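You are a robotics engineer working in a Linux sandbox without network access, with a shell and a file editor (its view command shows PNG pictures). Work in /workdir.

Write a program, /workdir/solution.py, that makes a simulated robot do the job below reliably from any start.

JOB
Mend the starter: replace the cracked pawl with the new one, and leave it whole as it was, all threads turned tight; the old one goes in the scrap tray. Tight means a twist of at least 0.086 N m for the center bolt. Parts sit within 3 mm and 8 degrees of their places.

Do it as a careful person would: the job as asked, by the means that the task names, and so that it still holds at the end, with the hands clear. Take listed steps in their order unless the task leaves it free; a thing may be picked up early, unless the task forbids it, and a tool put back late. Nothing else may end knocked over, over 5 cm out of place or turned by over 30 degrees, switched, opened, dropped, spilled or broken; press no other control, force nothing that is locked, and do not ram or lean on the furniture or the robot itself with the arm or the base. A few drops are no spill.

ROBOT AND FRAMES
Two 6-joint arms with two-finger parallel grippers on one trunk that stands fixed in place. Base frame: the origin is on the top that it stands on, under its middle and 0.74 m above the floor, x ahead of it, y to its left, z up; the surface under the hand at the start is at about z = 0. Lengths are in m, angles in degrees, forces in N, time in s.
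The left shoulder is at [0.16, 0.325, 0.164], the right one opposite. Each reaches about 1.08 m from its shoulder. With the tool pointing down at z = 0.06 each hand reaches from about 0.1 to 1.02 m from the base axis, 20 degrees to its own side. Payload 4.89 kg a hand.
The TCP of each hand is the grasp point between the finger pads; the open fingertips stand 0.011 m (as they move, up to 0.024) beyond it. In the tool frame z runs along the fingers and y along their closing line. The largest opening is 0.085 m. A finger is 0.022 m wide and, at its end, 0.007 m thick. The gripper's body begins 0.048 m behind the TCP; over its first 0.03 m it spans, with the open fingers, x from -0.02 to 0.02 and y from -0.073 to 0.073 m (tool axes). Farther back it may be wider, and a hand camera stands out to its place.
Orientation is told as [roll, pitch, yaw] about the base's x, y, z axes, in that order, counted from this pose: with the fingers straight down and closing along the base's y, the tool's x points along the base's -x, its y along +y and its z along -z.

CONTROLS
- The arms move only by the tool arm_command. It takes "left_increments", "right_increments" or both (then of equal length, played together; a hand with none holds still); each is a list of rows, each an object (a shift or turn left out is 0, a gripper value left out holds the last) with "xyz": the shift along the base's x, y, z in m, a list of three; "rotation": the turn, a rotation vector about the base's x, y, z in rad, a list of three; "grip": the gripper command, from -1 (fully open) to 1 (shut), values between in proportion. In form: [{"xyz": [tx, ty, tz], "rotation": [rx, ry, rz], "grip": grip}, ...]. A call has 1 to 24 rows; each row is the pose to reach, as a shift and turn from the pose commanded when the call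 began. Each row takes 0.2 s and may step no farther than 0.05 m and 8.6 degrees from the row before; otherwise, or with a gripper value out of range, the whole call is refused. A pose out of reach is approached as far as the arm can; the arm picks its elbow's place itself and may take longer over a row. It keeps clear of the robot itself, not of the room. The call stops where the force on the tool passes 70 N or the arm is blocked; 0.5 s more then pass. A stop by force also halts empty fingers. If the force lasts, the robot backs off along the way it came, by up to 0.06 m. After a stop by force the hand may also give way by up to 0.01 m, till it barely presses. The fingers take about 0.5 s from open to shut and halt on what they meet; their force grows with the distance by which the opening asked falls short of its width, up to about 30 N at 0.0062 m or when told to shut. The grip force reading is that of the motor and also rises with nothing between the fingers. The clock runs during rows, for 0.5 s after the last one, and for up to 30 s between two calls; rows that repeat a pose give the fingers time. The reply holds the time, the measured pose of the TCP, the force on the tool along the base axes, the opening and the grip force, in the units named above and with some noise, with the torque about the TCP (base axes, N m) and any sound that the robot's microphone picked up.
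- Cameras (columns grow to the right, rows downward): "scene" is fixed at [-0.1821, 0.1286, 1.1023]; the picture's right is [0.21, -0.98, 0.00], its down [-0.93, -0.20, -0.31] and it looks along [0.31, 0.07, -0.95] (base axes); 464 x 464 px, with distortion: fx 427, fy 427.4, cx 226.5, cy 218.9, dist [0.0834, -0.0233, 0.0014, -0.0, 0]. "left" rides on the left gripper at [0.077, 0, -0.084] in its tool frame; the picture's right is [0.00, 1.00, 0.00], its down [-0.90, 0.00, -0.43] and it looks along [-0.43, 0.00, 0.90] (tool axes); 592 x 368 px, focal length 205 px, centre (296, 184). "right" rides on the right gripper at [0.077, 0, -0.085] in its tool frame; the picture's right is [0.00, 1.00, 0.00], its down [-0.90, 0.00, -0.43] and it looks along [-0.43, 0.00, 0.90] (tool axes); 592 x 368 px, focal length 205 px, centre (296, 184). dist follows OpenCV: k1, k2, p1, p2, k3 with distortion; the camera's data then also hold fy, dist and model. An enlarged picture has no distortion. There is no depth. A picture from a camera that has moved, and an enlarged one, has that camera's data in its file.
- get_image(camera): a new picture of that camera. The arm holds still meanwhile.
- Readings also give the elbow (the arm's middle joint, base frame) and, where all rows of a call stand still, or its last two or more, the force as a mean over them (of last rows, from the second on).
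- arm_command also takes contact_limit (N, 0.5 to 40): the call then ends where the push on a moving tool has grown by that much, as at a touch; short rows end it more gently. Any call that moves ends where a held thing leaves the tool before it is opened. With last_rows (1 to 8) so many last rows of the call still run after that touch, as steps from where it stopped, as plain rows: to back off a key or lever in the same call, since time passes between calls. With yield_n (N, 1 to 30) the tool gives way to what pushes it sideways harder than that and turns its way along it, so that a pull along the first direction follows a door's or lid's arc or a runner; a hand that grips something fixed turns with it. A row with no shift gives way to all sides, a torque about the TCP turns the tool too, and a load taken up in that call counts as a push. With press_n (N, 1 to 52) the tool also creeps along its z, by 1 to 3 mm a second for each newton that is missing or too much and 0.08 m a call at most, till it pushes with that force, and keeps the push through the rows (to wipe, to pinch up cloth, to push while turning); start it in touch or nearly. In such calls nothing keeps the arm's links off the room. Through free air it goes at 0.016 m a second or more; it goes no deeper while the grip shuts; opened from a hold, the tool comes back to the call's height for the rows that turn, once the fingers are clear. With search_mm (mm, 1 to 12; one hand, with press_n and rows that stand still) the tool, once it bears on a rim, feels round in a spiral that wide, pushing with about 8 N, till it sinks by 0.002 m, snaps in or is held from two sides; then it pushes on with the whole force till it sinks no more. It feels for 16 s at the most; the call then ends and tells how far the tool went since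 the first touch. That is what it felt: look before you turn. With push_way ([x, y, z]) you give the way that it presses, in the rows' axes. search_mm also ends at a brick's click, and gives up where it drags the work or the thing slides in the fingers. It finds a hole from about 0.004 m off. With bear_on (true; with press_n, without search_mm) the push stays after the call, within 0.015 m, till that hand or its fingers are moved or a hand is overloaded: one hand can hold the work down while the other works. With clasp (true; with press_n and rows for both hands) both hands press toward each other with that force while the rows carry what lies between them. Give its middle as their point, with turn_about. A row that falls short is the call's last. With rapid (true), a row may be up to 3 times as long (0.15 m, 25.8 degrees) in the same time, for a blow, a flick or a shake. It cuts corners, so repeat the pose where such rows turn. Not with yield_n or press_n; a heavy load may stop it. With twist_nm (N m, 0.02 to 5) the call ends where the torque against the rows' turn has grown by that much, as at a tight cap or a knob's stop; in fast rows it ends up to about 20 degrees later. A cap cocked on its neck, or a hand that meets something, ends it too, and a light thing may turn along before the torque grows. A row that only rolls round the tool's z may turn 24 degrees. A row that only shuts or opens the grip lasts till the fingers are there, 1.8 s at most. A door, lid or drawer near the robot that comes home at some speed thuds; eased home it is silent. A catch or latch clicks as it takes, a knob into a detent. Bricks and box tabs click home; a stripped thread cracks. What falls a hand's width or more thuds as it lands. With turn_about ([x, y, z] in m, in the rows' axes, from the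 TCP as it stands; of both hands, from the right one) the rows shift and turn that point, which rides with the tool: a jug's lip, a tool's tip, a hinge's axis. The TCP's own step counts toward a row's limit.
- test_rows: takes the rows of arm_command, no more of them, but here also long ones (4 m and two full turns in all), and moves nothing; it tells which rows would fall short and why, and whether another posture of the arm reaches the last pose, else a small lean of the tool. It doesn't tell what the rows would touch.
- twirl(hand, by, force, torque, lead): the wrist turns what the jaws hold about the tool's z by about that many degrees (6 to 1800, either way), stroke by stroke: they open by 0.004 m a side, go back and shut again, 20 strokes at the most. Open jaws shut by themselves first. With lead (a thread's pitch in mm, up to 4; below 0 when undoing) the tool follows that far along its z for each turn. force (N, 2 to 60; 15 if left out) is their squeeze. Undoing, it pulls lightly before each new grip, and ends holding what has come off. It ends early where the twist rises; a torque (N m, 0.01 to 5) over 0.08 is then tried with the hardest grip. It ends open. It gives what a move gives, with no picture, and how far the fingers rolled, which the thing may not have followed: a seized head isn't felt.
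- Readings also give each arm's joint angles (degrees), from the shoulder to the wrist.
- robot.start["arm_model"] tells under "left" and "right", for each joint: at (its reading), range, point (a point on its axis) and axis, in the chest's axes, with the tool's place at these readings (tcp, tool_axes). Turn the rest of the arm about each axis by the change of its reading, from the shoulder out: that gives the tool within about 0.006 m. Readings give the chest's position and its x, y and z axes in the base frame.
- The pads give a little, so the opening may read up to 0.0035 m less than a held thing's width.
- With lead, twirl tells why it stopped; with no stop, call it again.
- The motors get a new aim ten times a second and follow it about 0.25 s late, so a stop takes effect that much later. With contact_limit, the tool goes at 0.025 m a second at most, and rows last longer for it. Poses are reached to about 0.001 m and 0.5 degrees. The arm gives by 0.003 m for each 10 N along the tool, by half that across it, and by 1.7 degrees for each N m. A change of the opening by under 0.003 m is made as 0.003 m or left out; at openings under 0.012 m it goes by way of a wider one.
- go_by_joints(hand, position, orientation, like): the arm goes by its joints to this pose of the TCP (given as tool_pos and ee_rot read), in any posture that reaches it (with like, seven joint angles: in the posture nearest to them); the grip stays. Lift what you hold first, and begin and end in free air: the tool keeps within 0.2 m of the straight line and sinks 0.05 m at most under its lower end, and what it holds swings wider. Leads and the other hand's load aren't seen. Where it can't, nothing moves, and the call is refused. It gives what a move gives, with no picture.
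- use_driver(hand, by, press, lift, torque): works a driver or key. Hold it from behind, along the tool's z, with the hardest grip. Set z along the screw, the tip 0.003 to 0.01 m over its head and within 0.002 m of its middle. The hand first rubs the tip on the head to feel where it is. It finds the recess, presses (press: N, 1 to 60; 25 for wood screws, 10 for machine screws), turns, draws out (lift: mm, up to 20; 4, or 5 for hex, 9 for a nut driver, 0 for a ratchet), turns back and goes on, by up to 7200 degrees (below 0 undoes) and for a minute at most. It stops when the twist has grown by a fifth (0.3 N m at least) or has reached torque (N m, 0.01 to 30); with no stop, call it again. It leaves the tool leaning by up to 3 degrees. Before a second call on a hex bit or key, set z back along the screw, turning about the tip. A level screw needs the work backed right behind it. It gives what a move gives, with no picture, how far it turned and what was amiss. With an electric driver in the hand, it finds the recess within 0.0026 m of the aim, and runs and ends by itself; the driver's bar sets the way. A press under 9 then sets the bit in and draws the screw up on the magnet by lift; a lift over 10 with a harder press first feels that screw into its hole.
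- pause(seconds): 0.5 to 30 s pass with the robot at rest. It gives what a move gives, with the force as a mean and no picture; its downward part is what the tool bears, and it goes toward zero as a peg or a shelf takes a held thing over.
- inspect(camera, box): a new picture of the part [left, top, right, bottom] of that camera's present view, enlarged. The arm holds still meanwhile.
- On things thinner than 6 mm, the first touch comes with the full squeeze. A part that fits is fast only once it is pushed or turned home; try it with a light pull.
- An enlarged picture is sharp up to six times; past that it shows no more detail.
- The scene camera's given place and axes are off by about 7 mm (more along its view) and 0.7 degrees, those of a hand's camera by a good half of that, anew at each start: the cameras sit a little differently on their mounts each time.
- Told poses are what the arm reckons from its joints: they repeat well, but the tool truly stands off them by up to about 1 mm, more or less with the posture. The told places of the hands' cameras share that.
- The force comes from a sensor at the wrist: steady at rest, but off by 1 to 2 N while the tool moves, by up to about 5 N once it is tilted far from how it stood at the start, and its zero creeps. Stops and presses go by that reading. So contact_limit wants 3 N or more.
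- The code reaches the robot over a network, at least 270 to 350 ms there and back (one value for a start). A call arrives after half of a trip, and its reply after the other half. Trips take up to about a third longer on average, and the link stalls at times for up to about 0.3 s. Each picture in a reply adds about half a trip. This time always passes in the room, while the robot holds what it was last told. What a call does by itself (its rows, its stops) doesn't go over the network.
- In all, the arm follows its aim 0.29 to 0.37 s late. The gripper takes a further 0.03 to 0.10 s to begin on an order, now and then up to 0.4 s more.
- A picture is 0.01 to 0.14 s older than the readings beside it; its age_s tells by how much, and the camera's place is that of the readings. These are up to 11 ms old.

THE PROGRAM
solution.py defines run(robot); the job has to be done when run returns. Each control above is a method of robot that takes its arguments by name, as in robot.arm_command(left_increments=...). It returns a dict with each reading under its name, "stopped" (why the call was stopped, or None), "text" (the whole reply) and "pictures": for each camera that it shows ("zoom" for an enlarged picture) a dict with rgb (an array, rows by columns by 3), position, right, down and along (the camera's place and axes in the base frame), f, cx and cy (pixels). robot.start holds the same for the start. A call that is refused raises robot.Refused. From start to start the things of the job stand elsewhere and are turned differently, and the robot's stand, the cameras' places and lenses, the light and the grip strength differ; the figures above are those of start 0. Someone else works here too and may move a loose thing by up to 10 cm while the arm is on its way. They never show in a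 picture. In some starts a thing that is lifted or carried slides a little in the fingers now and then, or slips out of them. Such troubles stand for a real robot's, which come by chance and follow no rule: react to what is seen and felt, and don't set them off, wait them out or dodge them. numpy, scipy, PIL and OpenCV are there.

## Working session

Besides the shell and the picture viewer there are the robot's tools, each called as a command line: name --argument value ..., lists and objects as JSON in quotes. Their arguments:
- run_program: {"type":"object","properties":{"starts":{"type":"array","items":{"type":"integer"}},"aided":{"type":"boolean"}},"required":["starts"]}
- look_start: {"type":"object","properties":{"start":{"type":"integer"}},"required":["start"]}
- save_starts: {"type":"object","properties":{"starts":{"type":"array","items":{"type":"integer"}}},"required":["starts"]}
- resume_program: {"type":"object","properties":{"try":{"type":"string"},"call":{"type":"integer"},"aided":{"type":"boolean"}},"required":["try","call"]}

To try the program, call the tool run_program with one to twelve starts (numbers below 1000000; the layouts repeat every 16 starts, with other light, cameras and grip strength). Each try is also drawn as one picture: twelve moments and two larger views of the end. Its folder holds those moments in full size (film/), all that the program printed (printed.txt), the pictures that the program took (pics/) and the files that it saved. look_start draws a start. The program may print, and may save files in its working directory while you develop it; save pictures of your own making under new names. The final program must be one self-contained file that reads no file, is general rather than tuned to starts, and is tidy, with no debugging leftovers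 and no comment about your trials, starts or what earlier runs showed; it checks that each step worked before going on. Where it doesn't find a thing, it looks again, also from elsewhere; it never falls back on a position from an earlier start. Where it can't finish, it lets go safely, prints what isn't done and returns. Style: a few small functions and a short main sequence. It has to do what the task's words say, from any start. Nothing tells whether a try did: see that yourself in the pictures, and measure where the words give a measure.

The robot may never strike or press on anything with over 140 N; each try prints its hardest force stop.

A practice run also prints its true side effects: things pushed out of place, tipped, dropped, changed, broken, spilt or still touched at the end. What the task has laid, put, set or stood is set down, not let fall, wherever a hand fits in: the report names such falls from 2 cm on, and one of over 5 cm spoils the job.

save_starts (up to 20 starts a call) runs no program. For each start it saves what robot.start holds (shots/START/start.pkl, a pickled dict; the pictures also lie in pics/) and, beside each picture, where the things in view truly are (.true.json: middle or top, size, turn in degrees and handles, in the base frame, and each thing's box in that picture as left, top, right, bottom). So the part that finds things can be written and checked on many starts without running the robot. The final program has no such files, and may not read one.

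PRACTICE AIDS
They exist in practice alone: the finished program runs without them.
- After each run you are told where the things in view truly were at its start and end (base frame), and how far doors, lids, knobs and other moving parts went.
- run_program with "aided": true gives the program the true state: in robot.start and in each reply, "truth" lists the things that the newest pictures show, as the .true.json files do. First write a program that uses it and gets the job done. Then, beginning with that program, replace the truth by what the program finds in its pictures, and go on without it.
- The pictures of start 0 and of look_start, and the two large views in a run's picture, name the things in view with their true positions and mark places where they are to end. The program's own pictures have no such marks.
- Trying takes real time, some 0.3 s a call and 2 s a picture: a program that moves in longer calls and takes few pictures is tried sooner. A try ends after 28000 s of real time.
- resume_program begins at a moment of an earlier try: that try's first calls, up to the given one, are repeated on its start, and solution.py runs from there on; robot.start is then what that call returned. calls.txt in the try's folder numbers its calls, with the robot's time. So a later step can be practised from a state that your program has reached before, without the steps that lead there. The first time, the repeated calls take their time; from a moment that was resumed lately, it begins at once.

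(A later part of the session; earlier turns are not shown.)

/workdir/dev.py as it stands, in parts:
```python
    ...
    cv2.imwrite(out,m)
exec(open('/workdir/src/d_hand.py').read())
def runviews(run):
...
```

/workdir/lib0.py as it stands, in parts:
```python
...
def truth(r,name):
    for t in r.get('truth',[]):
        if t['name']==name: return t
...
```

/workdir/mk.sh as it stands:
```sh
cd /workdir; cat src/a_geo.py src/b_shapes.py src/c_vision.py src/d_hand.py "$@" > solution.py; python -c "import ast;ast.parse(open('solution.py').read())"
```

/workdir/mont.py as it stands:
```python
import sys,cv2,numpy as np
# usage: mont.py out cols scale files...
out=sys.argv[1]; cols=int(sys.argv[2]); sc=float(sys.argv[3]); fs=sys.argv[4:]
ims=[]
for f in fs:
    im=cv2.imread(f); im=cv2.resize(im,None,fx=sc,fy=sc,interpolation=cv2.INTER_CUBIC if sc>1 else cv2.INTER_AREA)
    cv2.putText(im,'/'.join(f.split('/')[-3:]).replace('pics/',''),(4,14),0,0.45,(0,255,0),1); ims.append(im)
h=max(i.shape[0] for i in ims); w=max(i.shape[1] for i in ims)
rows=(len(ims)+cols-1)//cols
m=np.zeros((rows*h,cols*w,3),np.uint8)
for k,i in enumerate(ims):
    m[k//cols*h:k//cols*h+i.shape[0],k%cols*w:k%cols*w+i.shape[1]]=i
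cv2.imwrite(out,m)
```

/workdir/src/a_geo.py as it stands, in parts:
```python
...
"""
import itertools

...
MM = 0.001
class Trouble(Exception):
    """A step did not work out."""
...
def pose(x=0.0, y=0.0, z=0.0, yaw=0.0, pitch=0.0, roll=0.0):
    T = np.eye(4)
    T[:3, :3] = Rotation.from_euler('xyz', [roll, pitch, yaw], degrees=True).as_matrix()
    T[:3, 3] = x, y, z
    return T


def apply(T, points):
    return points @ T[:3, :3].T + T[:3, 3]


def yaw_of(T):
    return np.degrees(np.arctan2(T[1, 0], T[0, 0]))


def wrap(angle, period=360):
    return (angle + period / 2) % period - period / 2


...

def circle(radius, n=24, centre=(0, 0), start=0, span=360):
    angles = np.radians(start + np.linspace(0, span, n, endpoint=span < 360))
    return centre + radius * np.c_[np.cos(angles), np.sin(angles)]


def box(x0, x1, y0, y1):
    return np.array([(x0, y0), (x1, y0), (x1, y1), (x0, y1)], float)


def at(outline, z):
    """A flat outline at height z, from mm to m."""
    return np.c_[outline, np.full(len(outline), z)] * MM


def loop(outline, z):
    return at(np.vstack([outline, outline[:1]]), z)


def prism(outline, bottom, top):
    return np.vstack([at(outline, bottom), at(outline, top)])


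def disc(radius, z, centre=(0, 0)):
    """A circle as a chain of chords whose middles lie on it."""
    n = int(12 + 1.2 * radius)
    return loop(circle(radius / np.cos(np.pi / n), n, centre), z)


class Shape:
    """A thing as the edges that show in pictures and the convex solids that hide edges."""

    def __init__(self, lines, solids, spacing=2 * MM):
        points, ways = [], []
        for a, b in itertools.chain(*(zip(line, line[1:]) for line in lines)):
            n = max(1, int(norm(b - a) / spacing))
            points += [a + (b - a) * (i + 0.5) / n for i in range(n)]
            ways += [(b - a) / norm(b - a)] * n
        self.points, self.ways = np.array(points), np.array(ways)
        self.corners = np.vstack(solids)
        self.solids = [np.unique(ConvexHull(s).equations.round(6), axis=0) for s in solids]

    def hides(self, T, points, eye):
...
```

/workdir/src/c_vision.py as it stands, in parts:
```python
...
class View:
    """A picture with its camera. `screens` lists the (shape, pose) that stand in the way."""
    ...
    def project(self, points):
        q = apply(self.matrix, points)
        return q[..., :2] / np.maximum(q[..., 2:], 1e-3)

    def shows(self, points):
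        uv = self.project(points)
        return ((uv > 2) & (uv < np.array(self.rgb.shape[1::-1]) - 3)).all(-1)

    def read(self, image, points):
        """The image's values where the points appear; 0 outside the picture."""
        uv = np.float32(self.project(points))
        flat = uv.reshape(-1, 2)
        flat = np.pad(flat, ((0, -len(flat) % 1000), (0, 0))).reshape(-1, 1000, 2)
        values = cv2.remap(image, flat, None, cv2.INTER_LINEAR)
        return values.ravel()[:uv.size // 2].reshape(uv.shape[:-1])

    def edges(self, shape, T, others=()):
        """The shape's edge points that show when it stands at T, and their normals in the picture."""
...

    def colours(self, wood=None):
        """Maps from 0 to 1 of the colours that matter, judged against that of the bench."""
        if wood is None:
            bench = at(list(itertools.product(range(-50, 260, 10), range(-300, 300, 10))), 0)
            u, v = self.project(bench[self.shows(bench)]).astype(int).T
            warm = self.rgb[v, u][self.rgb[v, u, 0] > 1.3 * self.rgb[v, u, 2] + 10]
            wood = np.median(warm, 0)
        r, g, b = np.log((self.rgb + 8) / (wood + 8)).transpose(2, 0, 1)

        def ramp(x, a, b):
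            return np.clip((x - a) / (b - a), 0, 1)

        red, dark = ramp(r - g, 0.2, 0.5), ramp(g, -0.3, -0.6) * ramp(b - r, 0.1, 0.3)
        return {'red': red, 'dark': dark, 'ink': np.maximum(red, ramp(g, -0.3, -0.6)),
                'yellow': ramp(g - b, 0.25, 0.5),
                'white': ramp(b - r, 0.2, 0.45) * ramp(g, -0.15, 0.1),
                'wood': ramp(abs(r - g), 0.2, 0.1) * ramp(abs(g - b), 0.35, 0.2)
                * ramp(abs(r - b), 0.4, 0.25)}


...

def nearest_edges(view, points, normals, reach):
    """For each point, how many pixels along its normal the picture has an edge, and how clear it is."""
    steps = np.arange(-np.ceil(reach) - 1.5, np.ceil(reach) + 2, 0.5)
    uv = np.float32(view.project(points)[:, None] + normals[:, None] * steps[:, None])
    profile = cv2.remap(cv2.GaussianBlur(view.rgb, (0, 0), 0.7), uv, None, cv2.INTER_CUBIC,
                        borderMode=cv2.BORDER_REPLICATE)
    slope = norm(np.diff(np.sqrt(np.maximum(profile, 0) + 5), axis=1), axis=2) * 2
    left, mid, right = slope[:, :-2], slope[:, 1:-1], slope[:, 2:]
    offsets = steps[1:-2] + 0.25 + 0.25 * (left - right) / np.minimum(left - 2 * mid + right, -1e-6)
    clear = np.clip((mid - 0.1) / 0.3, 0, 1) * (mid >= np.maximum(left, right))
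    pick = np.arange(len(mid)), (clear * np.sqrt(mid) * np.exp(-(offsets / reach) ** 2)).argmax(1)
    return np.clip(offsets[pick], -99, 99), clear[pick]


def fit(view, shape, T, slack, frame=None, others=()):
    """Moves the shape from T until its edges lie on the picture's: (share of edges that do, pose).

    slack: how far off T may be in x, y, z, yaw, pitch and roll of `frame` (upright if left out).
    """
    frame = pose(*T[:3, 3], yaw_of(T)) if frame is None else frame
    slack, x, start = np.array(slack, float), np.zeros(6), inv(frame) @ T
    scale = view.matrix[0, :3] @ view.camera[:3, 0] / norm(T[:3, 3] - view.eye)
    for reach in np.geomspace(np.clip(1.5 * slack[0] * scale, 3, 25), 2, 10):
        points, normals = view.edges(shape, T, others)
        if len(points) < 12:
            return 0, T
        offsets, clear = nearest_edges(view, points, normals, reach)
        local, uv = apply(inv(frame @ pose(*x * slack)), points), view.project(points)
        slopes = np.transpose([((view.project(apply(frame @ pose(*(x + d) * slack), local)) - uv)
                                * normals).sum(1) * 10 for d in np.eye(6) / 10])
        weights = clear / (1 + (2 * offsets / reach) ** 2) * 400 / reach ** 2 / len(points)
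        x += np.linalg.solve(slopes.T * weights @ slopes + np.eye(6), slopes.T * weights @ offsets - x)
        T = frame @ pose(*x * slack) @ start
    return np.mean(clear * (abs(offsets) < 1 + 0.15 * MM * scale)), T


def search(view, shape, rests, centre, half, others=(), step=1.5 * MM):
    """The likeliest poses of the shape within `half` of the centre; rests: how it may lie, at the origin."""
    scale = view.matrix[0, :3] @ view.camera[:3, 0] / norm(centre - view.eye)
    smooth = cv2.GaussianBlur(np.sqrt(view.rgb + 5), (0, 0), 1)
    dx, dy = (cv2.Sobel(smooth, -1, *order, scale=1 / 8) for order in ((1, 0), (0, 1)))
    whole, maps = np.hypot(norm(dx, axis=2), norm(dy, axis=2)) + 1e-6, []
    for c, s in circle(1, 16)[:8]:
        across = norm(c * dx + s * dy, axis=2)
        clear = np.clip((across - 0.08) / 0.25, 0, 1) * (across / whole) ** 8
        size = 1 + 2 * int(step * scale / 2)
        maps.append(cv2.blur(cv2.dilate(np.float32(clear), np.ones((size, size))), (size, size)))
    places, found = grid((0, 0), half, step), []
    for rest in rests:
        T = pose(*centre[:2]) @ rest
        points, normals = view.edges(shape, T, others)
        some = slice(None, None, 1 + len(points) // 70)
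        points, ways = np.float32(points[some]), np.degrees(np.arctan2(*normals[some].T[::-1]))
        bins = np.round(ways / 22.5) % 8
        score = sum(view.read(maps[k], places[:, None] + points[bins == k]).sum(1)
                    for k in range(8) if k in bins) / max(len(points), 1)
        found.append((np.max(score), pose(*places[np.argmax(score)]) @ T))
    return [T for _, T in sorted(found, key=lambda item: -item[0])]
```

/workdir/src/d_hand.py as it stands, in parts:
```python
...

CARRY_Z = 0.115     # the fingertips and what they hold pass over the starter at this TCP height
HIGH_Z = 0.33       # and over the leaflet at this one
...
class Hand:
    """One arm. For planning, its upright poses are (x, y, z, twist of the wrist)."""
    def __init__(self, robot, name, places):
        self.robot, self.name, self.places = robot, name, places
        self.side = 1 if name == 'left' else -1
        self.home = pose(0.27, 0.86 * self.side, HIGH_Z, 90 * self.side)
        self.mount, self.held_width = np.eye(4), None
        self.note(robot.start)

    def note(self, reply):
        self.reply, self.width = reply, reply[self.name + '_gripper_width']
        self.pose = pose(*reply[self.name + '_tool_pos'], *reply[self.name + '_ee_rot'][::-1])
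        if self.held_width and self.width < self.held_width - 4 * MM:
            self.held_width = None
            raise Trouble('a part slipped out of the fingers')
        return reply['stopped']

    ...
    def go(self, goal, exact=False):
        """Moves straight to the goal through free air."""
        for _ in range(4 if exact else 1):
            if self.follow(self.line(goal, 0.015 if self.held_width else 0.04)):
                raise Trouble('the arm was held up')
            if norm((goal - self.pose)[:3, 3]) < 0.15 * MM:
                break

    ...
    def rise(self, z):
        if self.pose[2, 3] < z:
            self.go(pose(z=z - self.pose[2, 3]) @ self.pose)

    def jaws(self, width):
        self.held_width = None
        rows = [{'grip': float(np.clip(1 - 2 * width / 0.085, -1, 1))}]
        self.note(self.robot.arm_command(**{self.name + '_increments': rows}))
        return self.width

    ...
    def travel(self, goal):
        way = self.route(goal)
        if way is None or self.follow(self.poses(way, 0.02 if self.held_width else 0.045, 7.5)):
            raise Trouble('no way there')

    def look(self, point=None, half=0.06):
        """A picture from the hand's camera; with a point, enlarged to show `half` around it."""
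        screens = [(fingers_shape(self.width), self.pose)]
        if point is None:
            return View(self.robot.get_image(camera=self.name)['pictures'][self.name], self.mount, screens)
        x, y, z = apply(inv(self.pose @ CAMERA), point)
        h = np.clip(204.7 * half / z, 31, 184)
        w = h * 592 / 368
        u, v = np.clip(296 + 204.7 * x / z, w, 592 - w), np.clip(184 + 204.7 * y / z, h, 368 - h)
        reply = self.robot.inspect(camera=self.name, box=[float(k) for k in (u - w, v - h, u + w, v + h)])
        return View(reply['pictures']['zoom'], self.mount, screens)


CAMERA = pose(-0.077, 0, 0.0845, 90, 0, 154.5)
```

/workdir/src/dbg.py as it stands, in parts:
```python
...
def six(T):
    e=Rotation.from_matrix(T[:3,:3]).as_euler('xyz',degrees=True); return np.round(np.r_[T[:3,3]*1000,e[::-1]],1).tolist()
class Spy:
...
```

```bash
cd /workdir && python mont.py m.png 3 0.8 runs/018_start26/pics/011_zoom.png runs/018_start26/pics/0{17,22,26,29}_right.png runs/018_start26/pics/0{37,40,44,48,51,62,64}_zoom.png; cat runs/014_start8/solution.py | tail -60; cat runs/014_start8/printed.txt | cut -c1-260 | head -70
```

```text
    @property
    def yaw(s): return s.get('ee_rot')[2]
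    def show(s,tag=''):
        print(tag,'t',s.r['clock'],s.pos,s.get('ee_rot'),'F',s.get('force'),'T',s.get('torque'),'w',s.get('gripper_width'),'gf',s.get('grip_force'),'q',s.get('joint angles'),'STOP',str(s.r['stopped'])[:150])
        extra=[l for l in s.r['text'].split('\n') if not l.startswith(('left_','right_','chest','clock')) and 'allow a turn' not in l and not l.startswith('stopped')]
        if extra: print('    >>',extra)
    def cmd(s,rows,**k):
        s.r=s.robot.arm_command(**{s.side+'_increments':rows},**k); return s.r
    def rows(s,pos,yaw=None,step=0.04,grip=None,R=None):
        d=np.array(pos)-s.pos
        if R is None: R=s.R if yaw is None else down(yaw)
        rv=Rot.from_matrix(R@s.R.T).as_rotvec()
        if yaw is None and R is None: rv=rv*0
        n=int(max(1,np.ceil(np.linalg.norm(d)/step),np.ceil(np.degrees(np.linalg.norm(rv))/8.3)))
        rows=[{'xyz':list(d*i/n),'rotation':list(rv*i/n)} for i in range(1,n+1)]
        if grip is not None:
            for r in rows: r['grip']=grip
        return rows
    def move(s,pos,yaw=None,step=0.04,grip=None,R=None,**k):
        while True:
            rows=s.rows(pos,yaw,step,grip,R)
            s.cmd(rows[:24],**k)
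            if len(rows)<=24 or s.r['stopped']: return s.r
    def grip(s,width):
        g=float(np.clip(1-2*width/0.085,-1,1)); return s.cmd([{'grip':g}])
    def zoom(s,p,half):
        c=s.pos+s.R@np.array([0.077,0,-0.084]); q=s.R.T@(np.array(p)-c)
        x,y,z=q[1],q@np.array([-0.903,0,-0.43]),q@np.array([-0.43,0,0.903])
        u,v=296+204.7*x/z,184+204.7*y/z; h=max(204.7*half/z,30.7); w=h*592/368
        u=np.clip(u,w,592-w); v=np.clip(v,h,368-h)
        return s.robot.inspect(camera=s.side,box=[float(u-w),float(v-h),float(u+w),float(v+h)])['pictures']['zoom']
def truth(r,name):
    for t in r.get('truth',[]):
        if t['name']==name: return t
def tr(r,*names):
    for n in names:
        t=truth(r,n)
        if t: print('     ',n,t['centre'],t['yaw'],t['tilt'],t['foot_top_z'])
N=('center bolt','spacer washer','friction plate','recoil starter')
def run(robot):
    a=Arm(robot,'left'); b=np.array([0.1567,0.0210,0])
    def rel(): return (truth(a.r,N[0])['yaw']-truth(a.r,N[3])['yaw']+180)%360-180
    def jaws(sign,n,tag):
        robot.get_image(camera='left'); a.r=robot.pause(seconds=0.5)
        y=(truth(a.r,N[0])['yaw']+84+30)%60-30-84
        a.move(b+[0,0,0.1],y,grip=0.4); a.move(b+[0,0,0.0848],y); a.move(b+[0,0,0.0848],y)
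        z=np.mean([robot.pause(seconds=0.5)['left_torque'][2] for i in range(8)])
        a.cmd([{'grip':1}]); a.cmd([{'xyz':[0,0,0]}]*5,press_n=5); out=[]
        for i in range(n):
            a.cmd([{'rotation':[0,0,-sign*np.radians(k)]} for k in (1,2)],press_n=5); out.append(f"{rel():.0f}:{a.get('torque')[2]-z:.2f}")
        print(tag,'zero',round(z,3),' '.join(out),'w',a.get('gripper_width'),'starter',truth(a.r,N[3])['yaw'],'washer',truth(a.r,N[1])['yaw'])
        a.grip(0.025); print('released',rel())
    def top(P):
        a.move(b+[0,0,0.1],-30); a.cmd([{'grip':1}]); a.move(b+[0,0,0.093],-30); a.move(b+[0,0,0.088],-30,step=0.002,contact_limit=4)
        a.cmd([{'xyz':[0,0,0]}]*14,press_n=P,bear_on=True); out=[]
        for i in range(6):
            a.cmd([{'rotation':[0,0,-np.radians(3*k)]} for k in range(1,6)],press_n=P,bear_on=True); out.append(f"{rel():.0f}:{a.get('torque')[2]:.2f}")
        print('top',P,' '.join(out)); a.move(b+[0,0,0.1]); print('released',rel(),[l for l in a.r['text'].split('\n') if 'sound' in l])
    jaws(1,5,'on'); jaws(-1,6,'off')
    top(35); jaws(1,5,'on'); top(50); jaws(1,20,'on'); jaws(-1,25,'off')
on zero 0.021 -1:0.11 -3:0.14 -5:0.18 -7:0.18 -9:0.17 w 0.0133 starter -84.0 washer -84.0
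released -9.0
off zero 0.001 -8:-0.15 -6:-0.11 -4:-0.10 -2:-0.09 0:-0.08 3:-0.05 w 0.0133 starter -84.0 washer -84.0
released 3.0
top 35 -11:0.20 -14:0.21 -15:0.24 -16:0.23 -16:0.21 -17:0.22
released -17.0 []
on zero 0.03 -18:0.13 -19:0.16 -21:0.14 -22:0.16 -24:0.17 w 0.0133 starter -85.0 washer -85.0
released -24.0
top 50 -24:0.30 -24:0.31 -25:0.31 -25:0.31 -25:0.33 -25:0.31
released -24.0 []
on zero 0.034 -25:0.16 -26:0.20 -27:0.21 -27:0.24 -27:0.19 -28:0.25 -28:0.19 -29:0.18 -30:0.21 -30:0.23 -30:0.17 -30:0.18 -31:0.24 -32:0.25 -31:0.18 -32:0.21 -33:0.20 -32:0.22 -34:0.23 -33:0.19 w 0.0133 starter -113.0 washer -113.0
released -34.0
off zero 0.028 -33:-0.19 -33:-0.21 -33:-0.24 -32:-0.19 -31:-0.23 -31:-0.18 -30:-0.18 -30:-0.23 -29:-0.19 -29:-0.23 -28:-0.17 -27:-0.22 -27:-0.20 -25:-0.20 -22:-0.18 -20:-0.17 -18:-0.15 -16:-0.16 -14:-0.15 -12:-0.23 -11:-0.20 -9:-0.17 -6:-0.18 -4:-0.15 -2:-0.16
released -2.0
```

View /workdir/m.png

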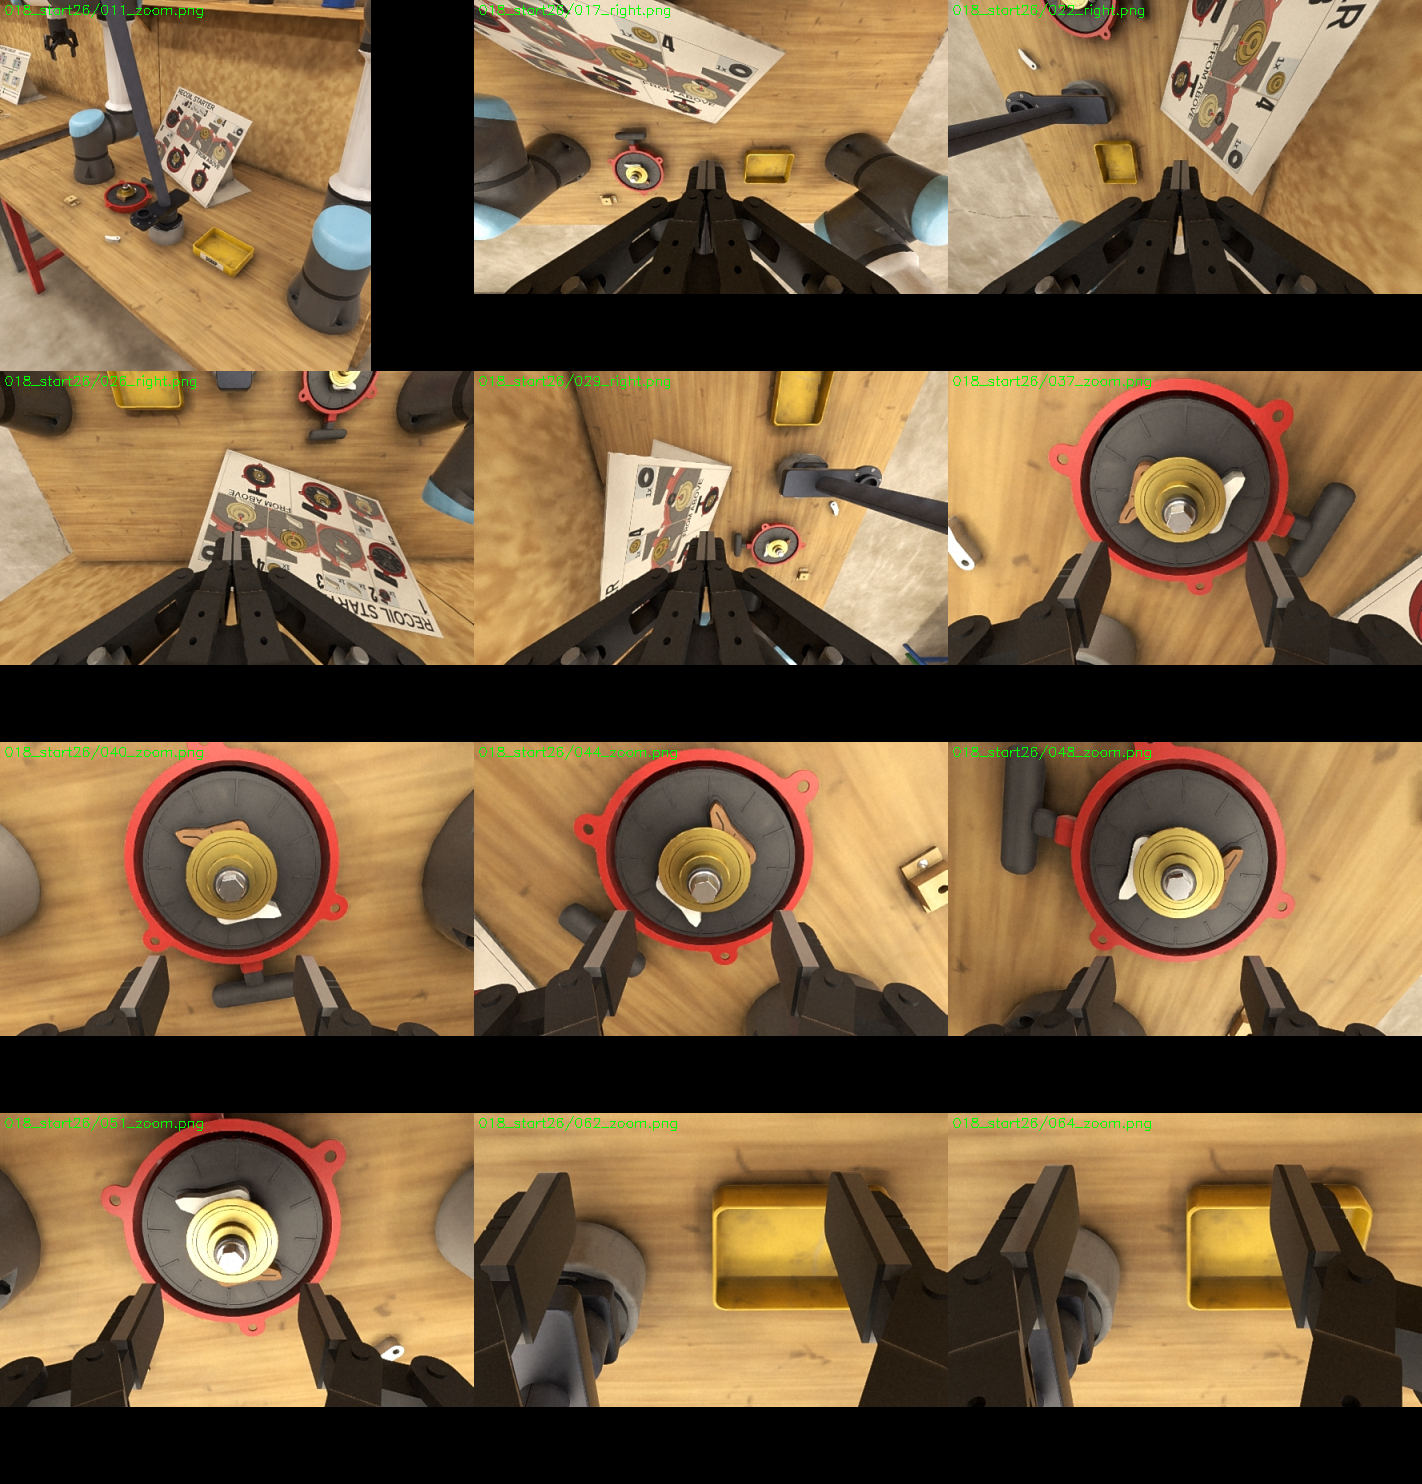

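```bash
cd /workdir && tail -45 runs/008_start2/solution.py; for d in runs/008_start*; do echo == $d; cat $d/printed.txt | cut -c1-330 | head -14; done
```

```text
        g=float(np.clip(1-2*width/0.085,-1,1)); return s.cmd([{'grip':g}])
    def zoom(s,p,half):
        c=s.pos+s.R@np.array([0.077,0,-0.084]); q=s.R.T@(np.array(p)-c)
        x,y,z=q[1],q@np.array([-0.903,0,-0.43]),q@np.array([-0.43,0,0.903])
        u,v=296+204.7*x/z,184+204.7*y/z; h=max(204.7*half/z,30.7); w=h*592/368
        u=np.clip(u,w,592-w); v=np.clip(v,h,368-h)
        return s.robot.inspect(camera=s.side,box=[float(u-w),float(v-h),float(u+w),float(v+h)])['pictures']['zoom']
def truth(r,name):
    for t in r.get('truth',[]):
        if t['name']==name: return t
def tr(r,*names):
    for n in names:
        t=truth(r,n)
        if t: print('     ',n,t['centre'],t['yaw'],t['tilt'],t['foot_top_z'])
def run(robot):
    b=np.array(truth(robot.start,'recoil starter')['centre'])
    t=truth(robot.start,'new pawl')
    side='left' if t['centre'][1]<-0.1 or (abs(t['centre'][1])<=0.1 and b[1]<0) else 'right'
    s=1 if side=='left' else -1
    o=Arm(robot,'right' if s>0 else 'left'); a=Arm(robot,side)
    o.move([0.3,o.pos[1],0.36],0); o.move([0.3,-s*0.62,0.36],-s*30)
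    a.move([0.3,a.pos[1],0.36],0); a.move([0.22,0.05*s,0.3],-s*60); a.move([0.22,0.05*s,0.15],-s*60)
    last={}
    def watch(tag):
        for u in a.r['truth']:
            if 'centre' not in u: continue
            n=u['name']; v=np.array(u['centre']+[u['yaw'],u['tilt']])
            if n=='new pawl' and held: v[:3]-=a.pos; v[3]=(v[3]-a.yaw+180)%360-180; n='held'
            if n in last and (np.abs(v-last[n])[:3].max()>0.0015 or np.abs(v-last[n])[3:].max()>2): print(tag,a.r['clock'],n,last[n].round(4),'->',v.round(4),a.get('gripper_width'),a.r['stopped'])
            last[n]=v
    held=False
    a.r=robot.start; watch('start'); a.r=robot.pause(seconds=0.5)
    for k in range(4):
        held=False; last.pop('held',None); last.pop('new pawl',None) if k else None
        for z in (0.12,0.06,0.0255):
            robot.get_image(camera=side) if z==0.06 and k==0 else None
            t=truth(a.r,'new pawl') or t; p=t['centre']; yaw=(t['yaw']+s*60+90)%180-90-s*60
            a.move([p[0],p[1],z],yaw,grip=0); watch('appr')
        a.cmd([{'grip':1}]); held=True; watch('grip'); print('grip',k,a.r['clock'],a.get('gripper_width'),a.get('grip_force'))
        for z in (0.03,0.04,0.07): a.move([p[0],p[1],z],step=0.01); watch('lift%g'%z)
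        a.r=robot.pause(seconds=20); watch('pause')
        for i,(x,y) in enumerate([(0.19,0),(0.19,0.06),(0.19,-0.06),(0.19,0.06),(0.19,-0.06),(0.19,0)]):
            a.move([x,y,0.07],step=0.02); watch('carry%d'%i)
        a.move([0.19,0,0.026],step=0.01); watch('down')
        a.cmd([{'grip':0}]); a.move([0.19,0,0.08])
== runs/008_start11
grip 0 17.1 0.0132 39.5
grip 1 65.3 0.0132 40.0
grip 2 112.7 0.0132 40.1
grip 3 160.8 0.0132 40.2
== runs/008_start13
grip 0 18.5 0.0133 33.1
grip 1 66.5 0.0133 34.1
grip 2 113.6 0.0133 33.4
carry4 148.4 held [ 4.000e-04  5.000e-04 -1.920e-02 -1.773e+02  0.000e+00] -> [ 1.630e-02  5.600e-03 -6.260e-02  1.707e+02  9.000e+01] 0.0 stopped in row 7 (left hand): the held thing left the tool; the commanded pose is now the measured one
carry5 150.1 held [ 1.630e-02  5.600e-03 -6.260e-02  1.707e+02  9.000e+01] -> [ 1.610e-02 -3.970e-02 -6.270e-02  1.707e+02  9.000e+01] 0.0 None
down 152.1 held [ 1.610e-02 -3.970e-02 -6.270e-02  1.707e+02  9.000e+01] -> [ 1.630e-02 -4.040e-02 -1.940e-02  1.707e+02  9.000e+01] 0.0 None
grip 3 160.6 0.0119 34.3
== runs/008_start14
grip 0 18.1 0.0132 35.8
grip 1 65.5 0.0132 35.9
grip 2 112.5 0.0132 35.6
grip 3 159.8 0.0132 36.1
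== runs/008_start18
grip 0 23.3 0.0133 22.2
grip 1 71.5 0.0133 21.8
grip 2 117.7 0.0133 21.4
grip 3 164.9 0.0133 22.0
== runs/008_start19
grip 0 19.1 0.0133 19.7
grip 1 67.3 0.0133 19.6
carry1 95.3 held [ 2.000e-04 -9.000e-04 -2.010e-02 -1.773e+02  0.000e+00] -> [-1.520e-02 -4.010e-02 -6.300e-02 -1.672e+02  9.000e+01] 0.0 stopped in row 4 (left hand): the held thing left the tool; the commanded pose is now the measured one
carry2 97.5 held [-1.520e-02 -4.010e-02 -6.300e-02 -1.672e+02  9.000e+01] -> [-1.440e-02  7.070e-02 -6.290e-02 -1.673e+02  9.000e+01] 0.0 None
carry3 99.7 held [-1.440e-02  7.070e-02 -6.290e-02 -1.673e+02  9.000e+01] -> [-1.550e-02 -4.840e-02 -6.350e-02 -1.673e+02  9.000e+01] 0.0 None
carry4 101.9 held [-1.550e-02 -4.840e-02 -6.350e-02 -1.673e+02  9.000e+01] -> [-1.470e-02  7.020e-02 -6.240e-02 -1.673e+02  9.000e+01] 0.0 None
carry5 103.5 held [-1.470e-02  7.020e-02 -6.240e-02 -1.673e+02  9.000e+01] -> [-1.500e-02  1.150e-02 -6.310e-02 -1.673e+02  9.000e+01] 0.0 None
down 105.5 held [-1.500e-02  1.150e-02 -6.310e-02 -1.673e+02  9.000e+01] -> [-1.600e-02  1.150e-02 -2.390e-02 -1.672e+02  8.700e+01] 0.0 None
grip 2 118.0 0.012 19.4
grip 3 166.3 0.012 19.6
== runs/008_start2
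grip 0 22.6 0.0131 38.8
grip 1 70.5 0.0131 38.8
grip 2 117.0 0.0131 38.5
grip 3 162.8 0.0131 39.1
== runs/008_start23
grip 0 18.8 0.0132 25.5
carry3 52.3 held [-2.00e-04 -1.00e-03 -1.89e-02  3.20e+00  1.00e+00] -> [ 1.11e-02  9.80e-03 -6.43e-02  2.12e+01  0.00e+00] 0.0 stopped in row 4 (left hand): the held thing left the tool; the commanded pose is now the measured one
carry4 54.1 held [ 1.11e-02  9.80e-03 -6.43e-02  2.12e+01  0.00e+00] -> [ 1.09e-02  7.26e-02 -6.37e-02  2.12e+01  0.00e+00] 0.0 None
carry5 55.8 held [ 1.09e-02  7.26e-02 -6.37e-02  2.12e+01  0.00e+00] -> [ 1.11e-02  1.35e-02 -6.39e-02  2.11e+01  0.00e+00] 0.0 None
down 57.8 held [ 1.11e-02  1.35e-02 -6.39e-02  2.11e+01  0.00e+00] -> [ 2.00e-02  1.57e-02 -2.02e-02  2.11e+01  0.00e+00] 0.0 None
grip 1 67.5 0.0132 25.9
grip 2 115.8 0.0132 26.3
grip 3 163.9 0.0132 26.2
== runs/008_start25
grip 0 17.5 0.0133 25.0
grip 1 65.9 0.0133 24.9
grip 2 113.2 0.0133 25.1
grip 3 160.6 0.0133 24.8
== runs/008_start27
grip 0 16.1 0.0132 23.1
grip 1 62.2 0.0132 22.9
grip 2 107.4 0.0132 22.7
grip 3 152.2 0.0132 22.6
== runs/008_start3
grip 0 17.5 0.0133 25.4
grip 1 63.4 0.0133 25.8
grip 2 109.4 0.0133 25.6
grip 3 155.2 0.0133 26.0
== runs/008_start7
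grip 0 17.6 0.0131 36.3
grip 1 66.1 0.0131 36.1
carry4 101.6 held [-4.00e-04 -1.00e-03 -1.96e-02  3.30e+00  0.00e+00] -> [ 2.00e-04  7.00e-04 -1.87e-02  3.30e+00  0.00e+00] 0.0131 None
grip 2 113.6 0.0131 36.0
grip 3 160.7 0.0131 35.1
lift0.07 164.8 held [ 7.00e-04 -2.00e-04 -1.93e-02  2.40e+00  0.00e+00] -> [-5.70e-03  1.48e-02 -6.25e-02  1.94e+01  9.00e+01] 0.0 stopped in row 3 (left hand): the held thing left the tool; the commanded pose is now the measured one
carry1 188.5 held [-5.80e-03  1.49e-02 -6.29e-02  1.94e+01  9.00e+01] -> [-6.00e-03 -4.50e-02 -6.24e-02  1.94e+01  9.00e+01] 0.0 None
carry2 190.9 held [-6.00e-03 -4.50e-02 -6.24e-02  1.94e+01  9.00e+01] -> [-5.80e-03  7.49e-02 -6.30e-02  1.94e+01  9.00e+01] 0.0 None
carry3 193.1 held [-5.80e-03  7.49e-02 -6.30e-02  1.94e+01  9.00e+01] -> [-6.00e-03 -4.49e-02 -6.32e-02  1.94e+01  9.00e+01] 0.0 None
carry4 195.4 held [-6.00e-03 -4.49e-02 -6.32e-02  1.94e+01  9.00e+01] -> [-6.00e-03  7.50e-02 -6.31e-02  1.94e+01  9.00e+01] 0.0 None
carry5 197.2 held [-6.00e-03  7.50e-02 -6.31e-02  1.94e+01  9.00e+01] -> [-6.00e-03  1.54e-02 -6.32e-02  1.94e+01  9.00e+01] 0.0 None
down 199.2 held [-6.00e-03  1.54e-02 -6.32e-02  1.94e+01  9.00e+01] -> [-5.10e-03  1.48e-02 -2.94e-02  1.94e+01  9.00e+01] 0.0 None
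== runs/008_start9
grip 0 18.5 0.0133 32.5
grip 1 66.3 0.0133 33.2
grip 2 112.6 0.0133 32.4
grip 3 159.9 0.0133 32.9
```

```bash
cd /workdir && cp -r src src_v0 && cat > src/b_shapes.py <<'EOF'
# ---------------------------------------------------------------- the things (outlines in mm)

def starter_shape():
    lines = [disc(65, 29.6), disc(60.2, 26), disc(9.9, 38), disc(5.5, 54)]
    for angle in (-90, 30, 150):
        ear = circle(76.9, 1, start=angle)[0]
        lines += [disc(3.3, 29.6, ear), at(circle(9.25, 8, ear, angle - 70, 140), 29.6),
                  at(circle(70.9, 30, (0, 0), angle + 13, 94), 29.6)]
    return Shape('starter', lines, [prism(circle(70), 0, 26), prism(circle(10), 26, 38),
                                    prism(circle(5.5), 38, 54)])


def pawl_shape(name):
    """Its x runs from the pivot hole to the tip of the toe, and its origin is in the middle."""
    toe = np.array([(5.05, -2.17), (16.8, -2.3), (22.1, -0.7), (22.25, 0), (19.5, 5), (7.2, 9.7)])
    heel = np.vstack([toe[-1], circle(7.05, 10, (-15.2, 0), 101.6, 180), toe[0]])
    lines = [prism([corner], -6, 6) for corner in toe[[2, 4, 5]]]
    for z in (-6, 6):
        lines += [loop(np.vstack([heel[1:], toe[1:]]), z), disc(3.1, z, (-15.2, 0))]
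    faces = [pose(z=0.006), pose(z=0.006, roll=180), pose(z=0.0088, roll=-90) @ pose(yaw=-6.7),
             pose(z=0.0048, roll=90) @ pose(yaw=-8.5)]
    return Shape(name, lines, [prism(heel, -6, 6), prism(toe, -6, 6)], 1.5 * MM,
                 rests=turned(faces, 8), grips=[(90, 0.0445), (-90, 0.0445), (8, 0.014), (188, 0.014)])


def tray_shape():
    rim = np.vstack([circle(10, 4, (55 * x, 40 * y), start, 90)
                     for x, y, start in [(1, 1, 0), (-1, 1, 90), (-1, -1, 180), (1, -1, 270)]])
    walls = [prism(side * wall, 0, 30) for side in (-1, 1)
             for wall in (box(62, 65, -45, 45), box(-60, 60, 47, 50))]
    return Shape('scrap tray', [loop(rim, 30), loop(rim - 3 * np.sign(rim), 30)],
                 [prism(rim, 0, 4)] + walls, 5 * MM, rests=turned([pose()], 4))


def plate_shape():
    return Shape('friction plate', [disc(29, 2.25), disc(15, 12), disc(15, 2.25)],
                 [prism(circle(29), 0, 2.25), prism(circle(15), 2.25, 12),
                  prism(circle(10.5), 12, 19.5), prism(circle(8), 19.5, 29)],
                 rests=[pose()], grips=[(yaw, 0.03) for yaw in range(0, 360, 30)])


STARTER, TRAY, PLATE = starter_shape(), tray_shape(), plate_shape()
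OLD_PAWL, NEW_PAWL, GOOD_PAWL = map(pawl_shape, ('cracked pawl', 'new pawl', 'sound pawl'))
LEAFLET = Shape('leaflet', [], [np.vstack([at(box(-210, 210, 0, 193), 0), at(box(-210, 210, 130, 140), 265)])])

# Where the parts sit in the starter's frame.
PAWL_SEATS = turned([pose(-0.009, -0.025, 0.032, -11.1) @ pose(0.0152)], 180)
PLATE_SEAT = pose(z=0.038)
BOLT_TOP = 0.067


def finger_reach(width):
    """How far the fingertips stand beyond the TCP."""
    return np.interp(width, [0, 0.013, 0.03, 0.045, 0.06, 0.073, 0.085],
                     [0.024, 0.0243, 0.0235, 0.0218, 0.0189, 0.0152, 0.0107])


def fingers_shape(width):
    lines, solids = [], [prism(box(-20, 20, -40, 40), 48, 78)]
    tip = -finger_reach(width) / MM
    for side in (-1, 1):
        face, seam, back, link, knuckle = side * (width / MM / 2 + np.array([0.05, 1.57, 6.65, 16, 35]))
        lines += [MM * np.array(line) + (0, 0, tip * MM) for line in (
            [(-11, seam, 3.1), (-11, back, 3.1), (-11, back, 37), (-11, seam, 37), (-11, seam, 3.1)],
            [(-7, face, -0.4), (7, face, -0.4)], [(11, face, 5), (11, face, 36.9), (11, seam, 36.9)])]
        solids += [prism(box(-11, 11, face, back), tip + 3.1, tip + 36.9),
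                   prism(box(-9, 9, face, back), tip, tip + 3.1),
                   prism(box(-7.5, 7.5, back, link), tip + 10, 48),
                   prism(box(-19, 19, back, knuckle), tip + 42, 60)]
    return Shape('fingers', lines, solids, 1 * MM)


# What each thing looks like from afar: (colour, points at which it shows that colour).
PRINTS = np.vstack([circle(38, 8, (-25, 68)), circle(26, 6, (130, 72))]) * MM
BORDER = np.array([(x, 7) for x in range(-195, 196, 39)]
                  + [(x, y) for x in (65, 195) for y in (40, 80, 120)]) * MM
LOOKS = {
    STARTER: [('red', at(circle(67), 28)), ('grey', at(circle(48, 12), 26)),
              ('grey', at([(x, 107) for x in range(-30, 31, 10)], 15))],
    TRAY: [('yellow', at(np.vstack([circle(20, 6), circle(45, 12)]), 15)),
           ('wood', at(circle(105, 12), 0))],
    NEW_PAWL: [('white', at(np.vstack([[(0, 0)], circle(4, 4)]), 8)), ('wood', at(circle(36, 16), 0))],
    LEAFLET: [('white', BORDER @ [(1, 0, 0), (0, 0.45, 0.89)]),
              ('ink', PRINTS @ [(1, 0, 0), (0, 0.45, 0.89)]),
              ('wood', at([(x, -14) for x in range(-195, 196, 39)], 0))],
}


EOF
python - <<'EOF'
import re
s=open('/workdir/src/a_geo.py').read()
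s=s.replace('''def circle(radius''','''def above(T, height):
    return pose(z=height) @ T


def turned(poses, step):
    """The poses, each turned about the origin's z in steps all the way round."""
    return [pose(yaw=yaw) @ T for T in poses for yaw in range(0, 360, step)]


def circle(radius''')
s=s.replace('''    """A thing as the edges that show in pictures and the convex solids that hide edges."""

    def __init__(self, lines, solids, spacing=2 * MM):
        points, ways = [], []
''','''    """A thing as the edges that show in pictures and the convex solids that it is made of.

    rests: the poses in which it can lie at the origin; grips: (yaw of the hand, width) to take it by.
    """

    def __init__(self, name, lines, solids, spacing=2 * MM, rests=(), grips=()):
        self.name, self.rests, self.grips = name, rests, grips
        points, ways = [], []
''')
open('/workdir/src/a_geo.py','w').write(s)

s=open('/workdir/src/c_vision.py').read()
a=s.index('    def colours(self'); b=s.index('def nearest_edges')
s=s[:a]+'''    @functools.cached_property
    def colours(self):
        """Maps from 0 to 1 of the colours that matter, judged against that of the bench."""
        bench = grid((0.1, 0), 0.2, 0.008)
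        u, v = self.project(bench[self.shows(bench)]).astype(int).T
        wood = np.median(self.rgb[v, u][self.rgb[v, u, 0] > 1.3 * self.rgb[v, u, 2] + 40], 0)
        r, g, b = np.log((self.rgb + 8) / (wood + 8)).transpose(2, 0, 1)

        def ramp(x, a, b):
            return np.clip((x - a) / (b - a), 0, 1)

        red, rough = ramp(r - g, 0.2, 0.5), cv2.morphologyEx(g, cv2.MORPH_GRADIENT, np.ones((3, 3)))
        wood = (ramp(abs(r - g), 0.2, 0.1) * ramp(abs(g - b), 0.35, 0.2) * ramp(abs(r - b), 0.4, 0.25)
                * ramp(g, -0.9, -0.6))
        return {'red': red, 'yellow': ramp(g - b, 0.25, 0.5), 'ink': np.maximum(red, ramp(g, -0.3, -0.6)),
                'grey': ramp(b - r, 0.1, 0.3) * ramp(g, 0.1, -0.1),
                'white': ramp(b - r, 0.2, 0.45) * ramp(g, -0.15, 0.1),
                'wood': wood, 'bare': wood * ramp(rough, 0.35, 0.2)}

    def share(self, colour, places, points):
        """For each place, the share of the points about it that show the colour."""
        return self.read(self.colours[colour], places[:, None] + np.float32(points)).mean(1)


def grid(centre, half, step):
    offsets = np.arange(-half, half + step / 2, step)
    return np.float32([(centre[0] + x, centre[1] + y, 0) for x in offsets for y in offsets])


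def spot(views, shape):
    """The pose on the bench at which the pictures' colours best match the thing's looks."""
    step, turn = {LEAFLET: (0.012, 4), STARTER: (0.006, 15)}.get(shape, (0.004, 360))
    places, found = grid((0.1, 0), 0.42, step), []
    for T in turned([pose()], turn):
        total = 0
        for view in views:
            score = np.prod([view.share(colour, places, apply(T, points)) for colour, points in LOOKS[shape]], 0)
            size = 1 + 2 * int(0.016 / step)
            total += score + cv2.dilate(score.reshape(-1, round(len(score) ** 0.5)), np.ones((size, size))).ravel()
        found.append((total.max(), pose(*places[total.argmax()]) @ T))
    return max(found, key=lambda item: item[0])[1]


'''+s[b:]
open('/workdir/src/c_vision.py','w').write(s)
s=open('/workdir/src/a_geo.py').read()
s=s.replace('import itertools','import functools\nimport itertools')
open('/workdir/src/a_geo.py','w').write(s)

s=open('/workdir/src/d_hand.py').read()
s=s.replace("\n\nCAMERA = pose(-0.077, 0, 0.0845, 90, 0, 154.5)\n","\n")
s=s.replace("CARRY_Z = 0.115 ","CAMERA = pose(-0.077, 0, 0.0845, 90, 0, 154.5)      # in the hand's frame, as built\nCARRY_Z = 0.115 ")
s=s.replace("self.mount, self.held_width = np.eye(4), None","self.mount, self.held_width = CAMERA, None")
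a=s.index("    def look(self")
s=s[:a]+'''    def look(self, point, half):
        """A picture from the hand's camera that shows at least `half` around the point."""
        self.note(self.robot.pause(seconds=0.5))
        x, y, z = apply(inv(self.pose @ self.mount), point)
        h = np.clip(204.7 * half / z, 31, 184)
        w = h * 592 / 368
        u, v = np.clip(296 + 204.7 * x / z, w, 592 - w), np.clip(184 + 204.7 * y / z, h, 368 - h)
        reply = self.robot.inspect(camera=self.name, box=[float(k) for k in (u - w, v - h, u + w, v + h)])
        return View(reply['pictures']['zoom'], self.pose @ self.mount, [(fingers_shape(self.width), self.pose)])

    def calibrate(self):
        """Measures how the camera sits on its mount from a picture of the fingers."""
        for width in (0.07, 0.06, 0.08):
            fingers = fingers_shape(self.jaws(width))
            view = self.look(self.pose[:3, 3], 0.038)
            view.screens, rests = [], [pose(z=z * MM + self.pose[2, 3], yaw=yaw_of(self.pose)) for z in range(-12, 13)]
            found = search(view, fingers, rests, self.pose[:3, 3], 0.011, step=0.7 * MM)
            score, T = best_fit(view, fingers, found[:3], (MM, MM, MM, 0.4, 0.4, 0.4))
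            if score > 0.85:
                self.mount = inv(T) @ view.camera
                return
        raise Trouble('the camera does not show the fingers')


'''
open('/workdir/src/d_hand.py','w').write(s)
s=open('/workdir/src/c_vision.py').read()
s=s.replace('''def search(view''','''def best_fit(view, shape, poses, slack, others=()):
    return max((fit(view, shape, T, slack, others) for T in poses), key=lambda item: item[0])


def search(view''')
s=s.replace('''def fit(view, shape, T, slack, frame=None, others=()):''','''def fit(view, shape, T, slack, others=(), frame=None):''')
open('/workdir/src/c_vision.py','w').write(s)
EOF
cat > e4.py <<'EOF'
def run(robot):
    robot=Spy(robot); places={}
    hands=[Hand(robot,n,places) for n in('left','right')]
    for h in sorted(hands,key=lambda h:-h.side*h.pose[1,3]):
        x,y,z=h.pose[:3,3]
        h.go(pose(min(x,0.3),y,z)); h.rise(HIGH_Z); h.travel(h.home)
    views=[View(robot.inspect(camera='scene',box=[0,0,464,464])['pictures']['zoom'])]
    st=spot(views,STARTER)
    h=hands[int(st[1,3]>0)]
    h.travel(pose(0.22,0,HIGH_Z,90*h.side)); h.calibrate(); h.jaws(0)
    print('mount',six(inv(CAMERA)@h.mount))
    for yaw in (90*h.side,180,-90*h.side):
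        h.travel(pose(0.22,0,HIGH_Z,yaw)); views.append(h.look(np.array([0.22,0,0]),1))
    import pickle
    pickle.dump(([(v.rgb.astype('uint8'),v.camera,v.matrix) for v in views],robot.truth),open('survey.pkl','wb'))
    for sh,n in [(STARTER,'center bolt'),(TRAY,'scrap'),(NEW_PAWL,'new pawl'),(LEAFLET,'recoil starter leaflet')]:
        q=robot.truth.get(n); T=spot(views,sh)
        if sh is LEAFLET: T=T@pose(0,0.0965)
        print(n,np.round((T[:2,3]-(q.get('centre') or q['top'])[:2])*1000) if q else np.round(T[:2,3],2), round(wrap(yaw_of(T)-q['yaw'])) if q and sh in(STARTER,LEAFLET) else '',end=' | ')
    print('calls',robot.n,robot.last['clock'])
EOF
sh mk.sh src/dbg.py e4.py
```

```text
(no output)
```

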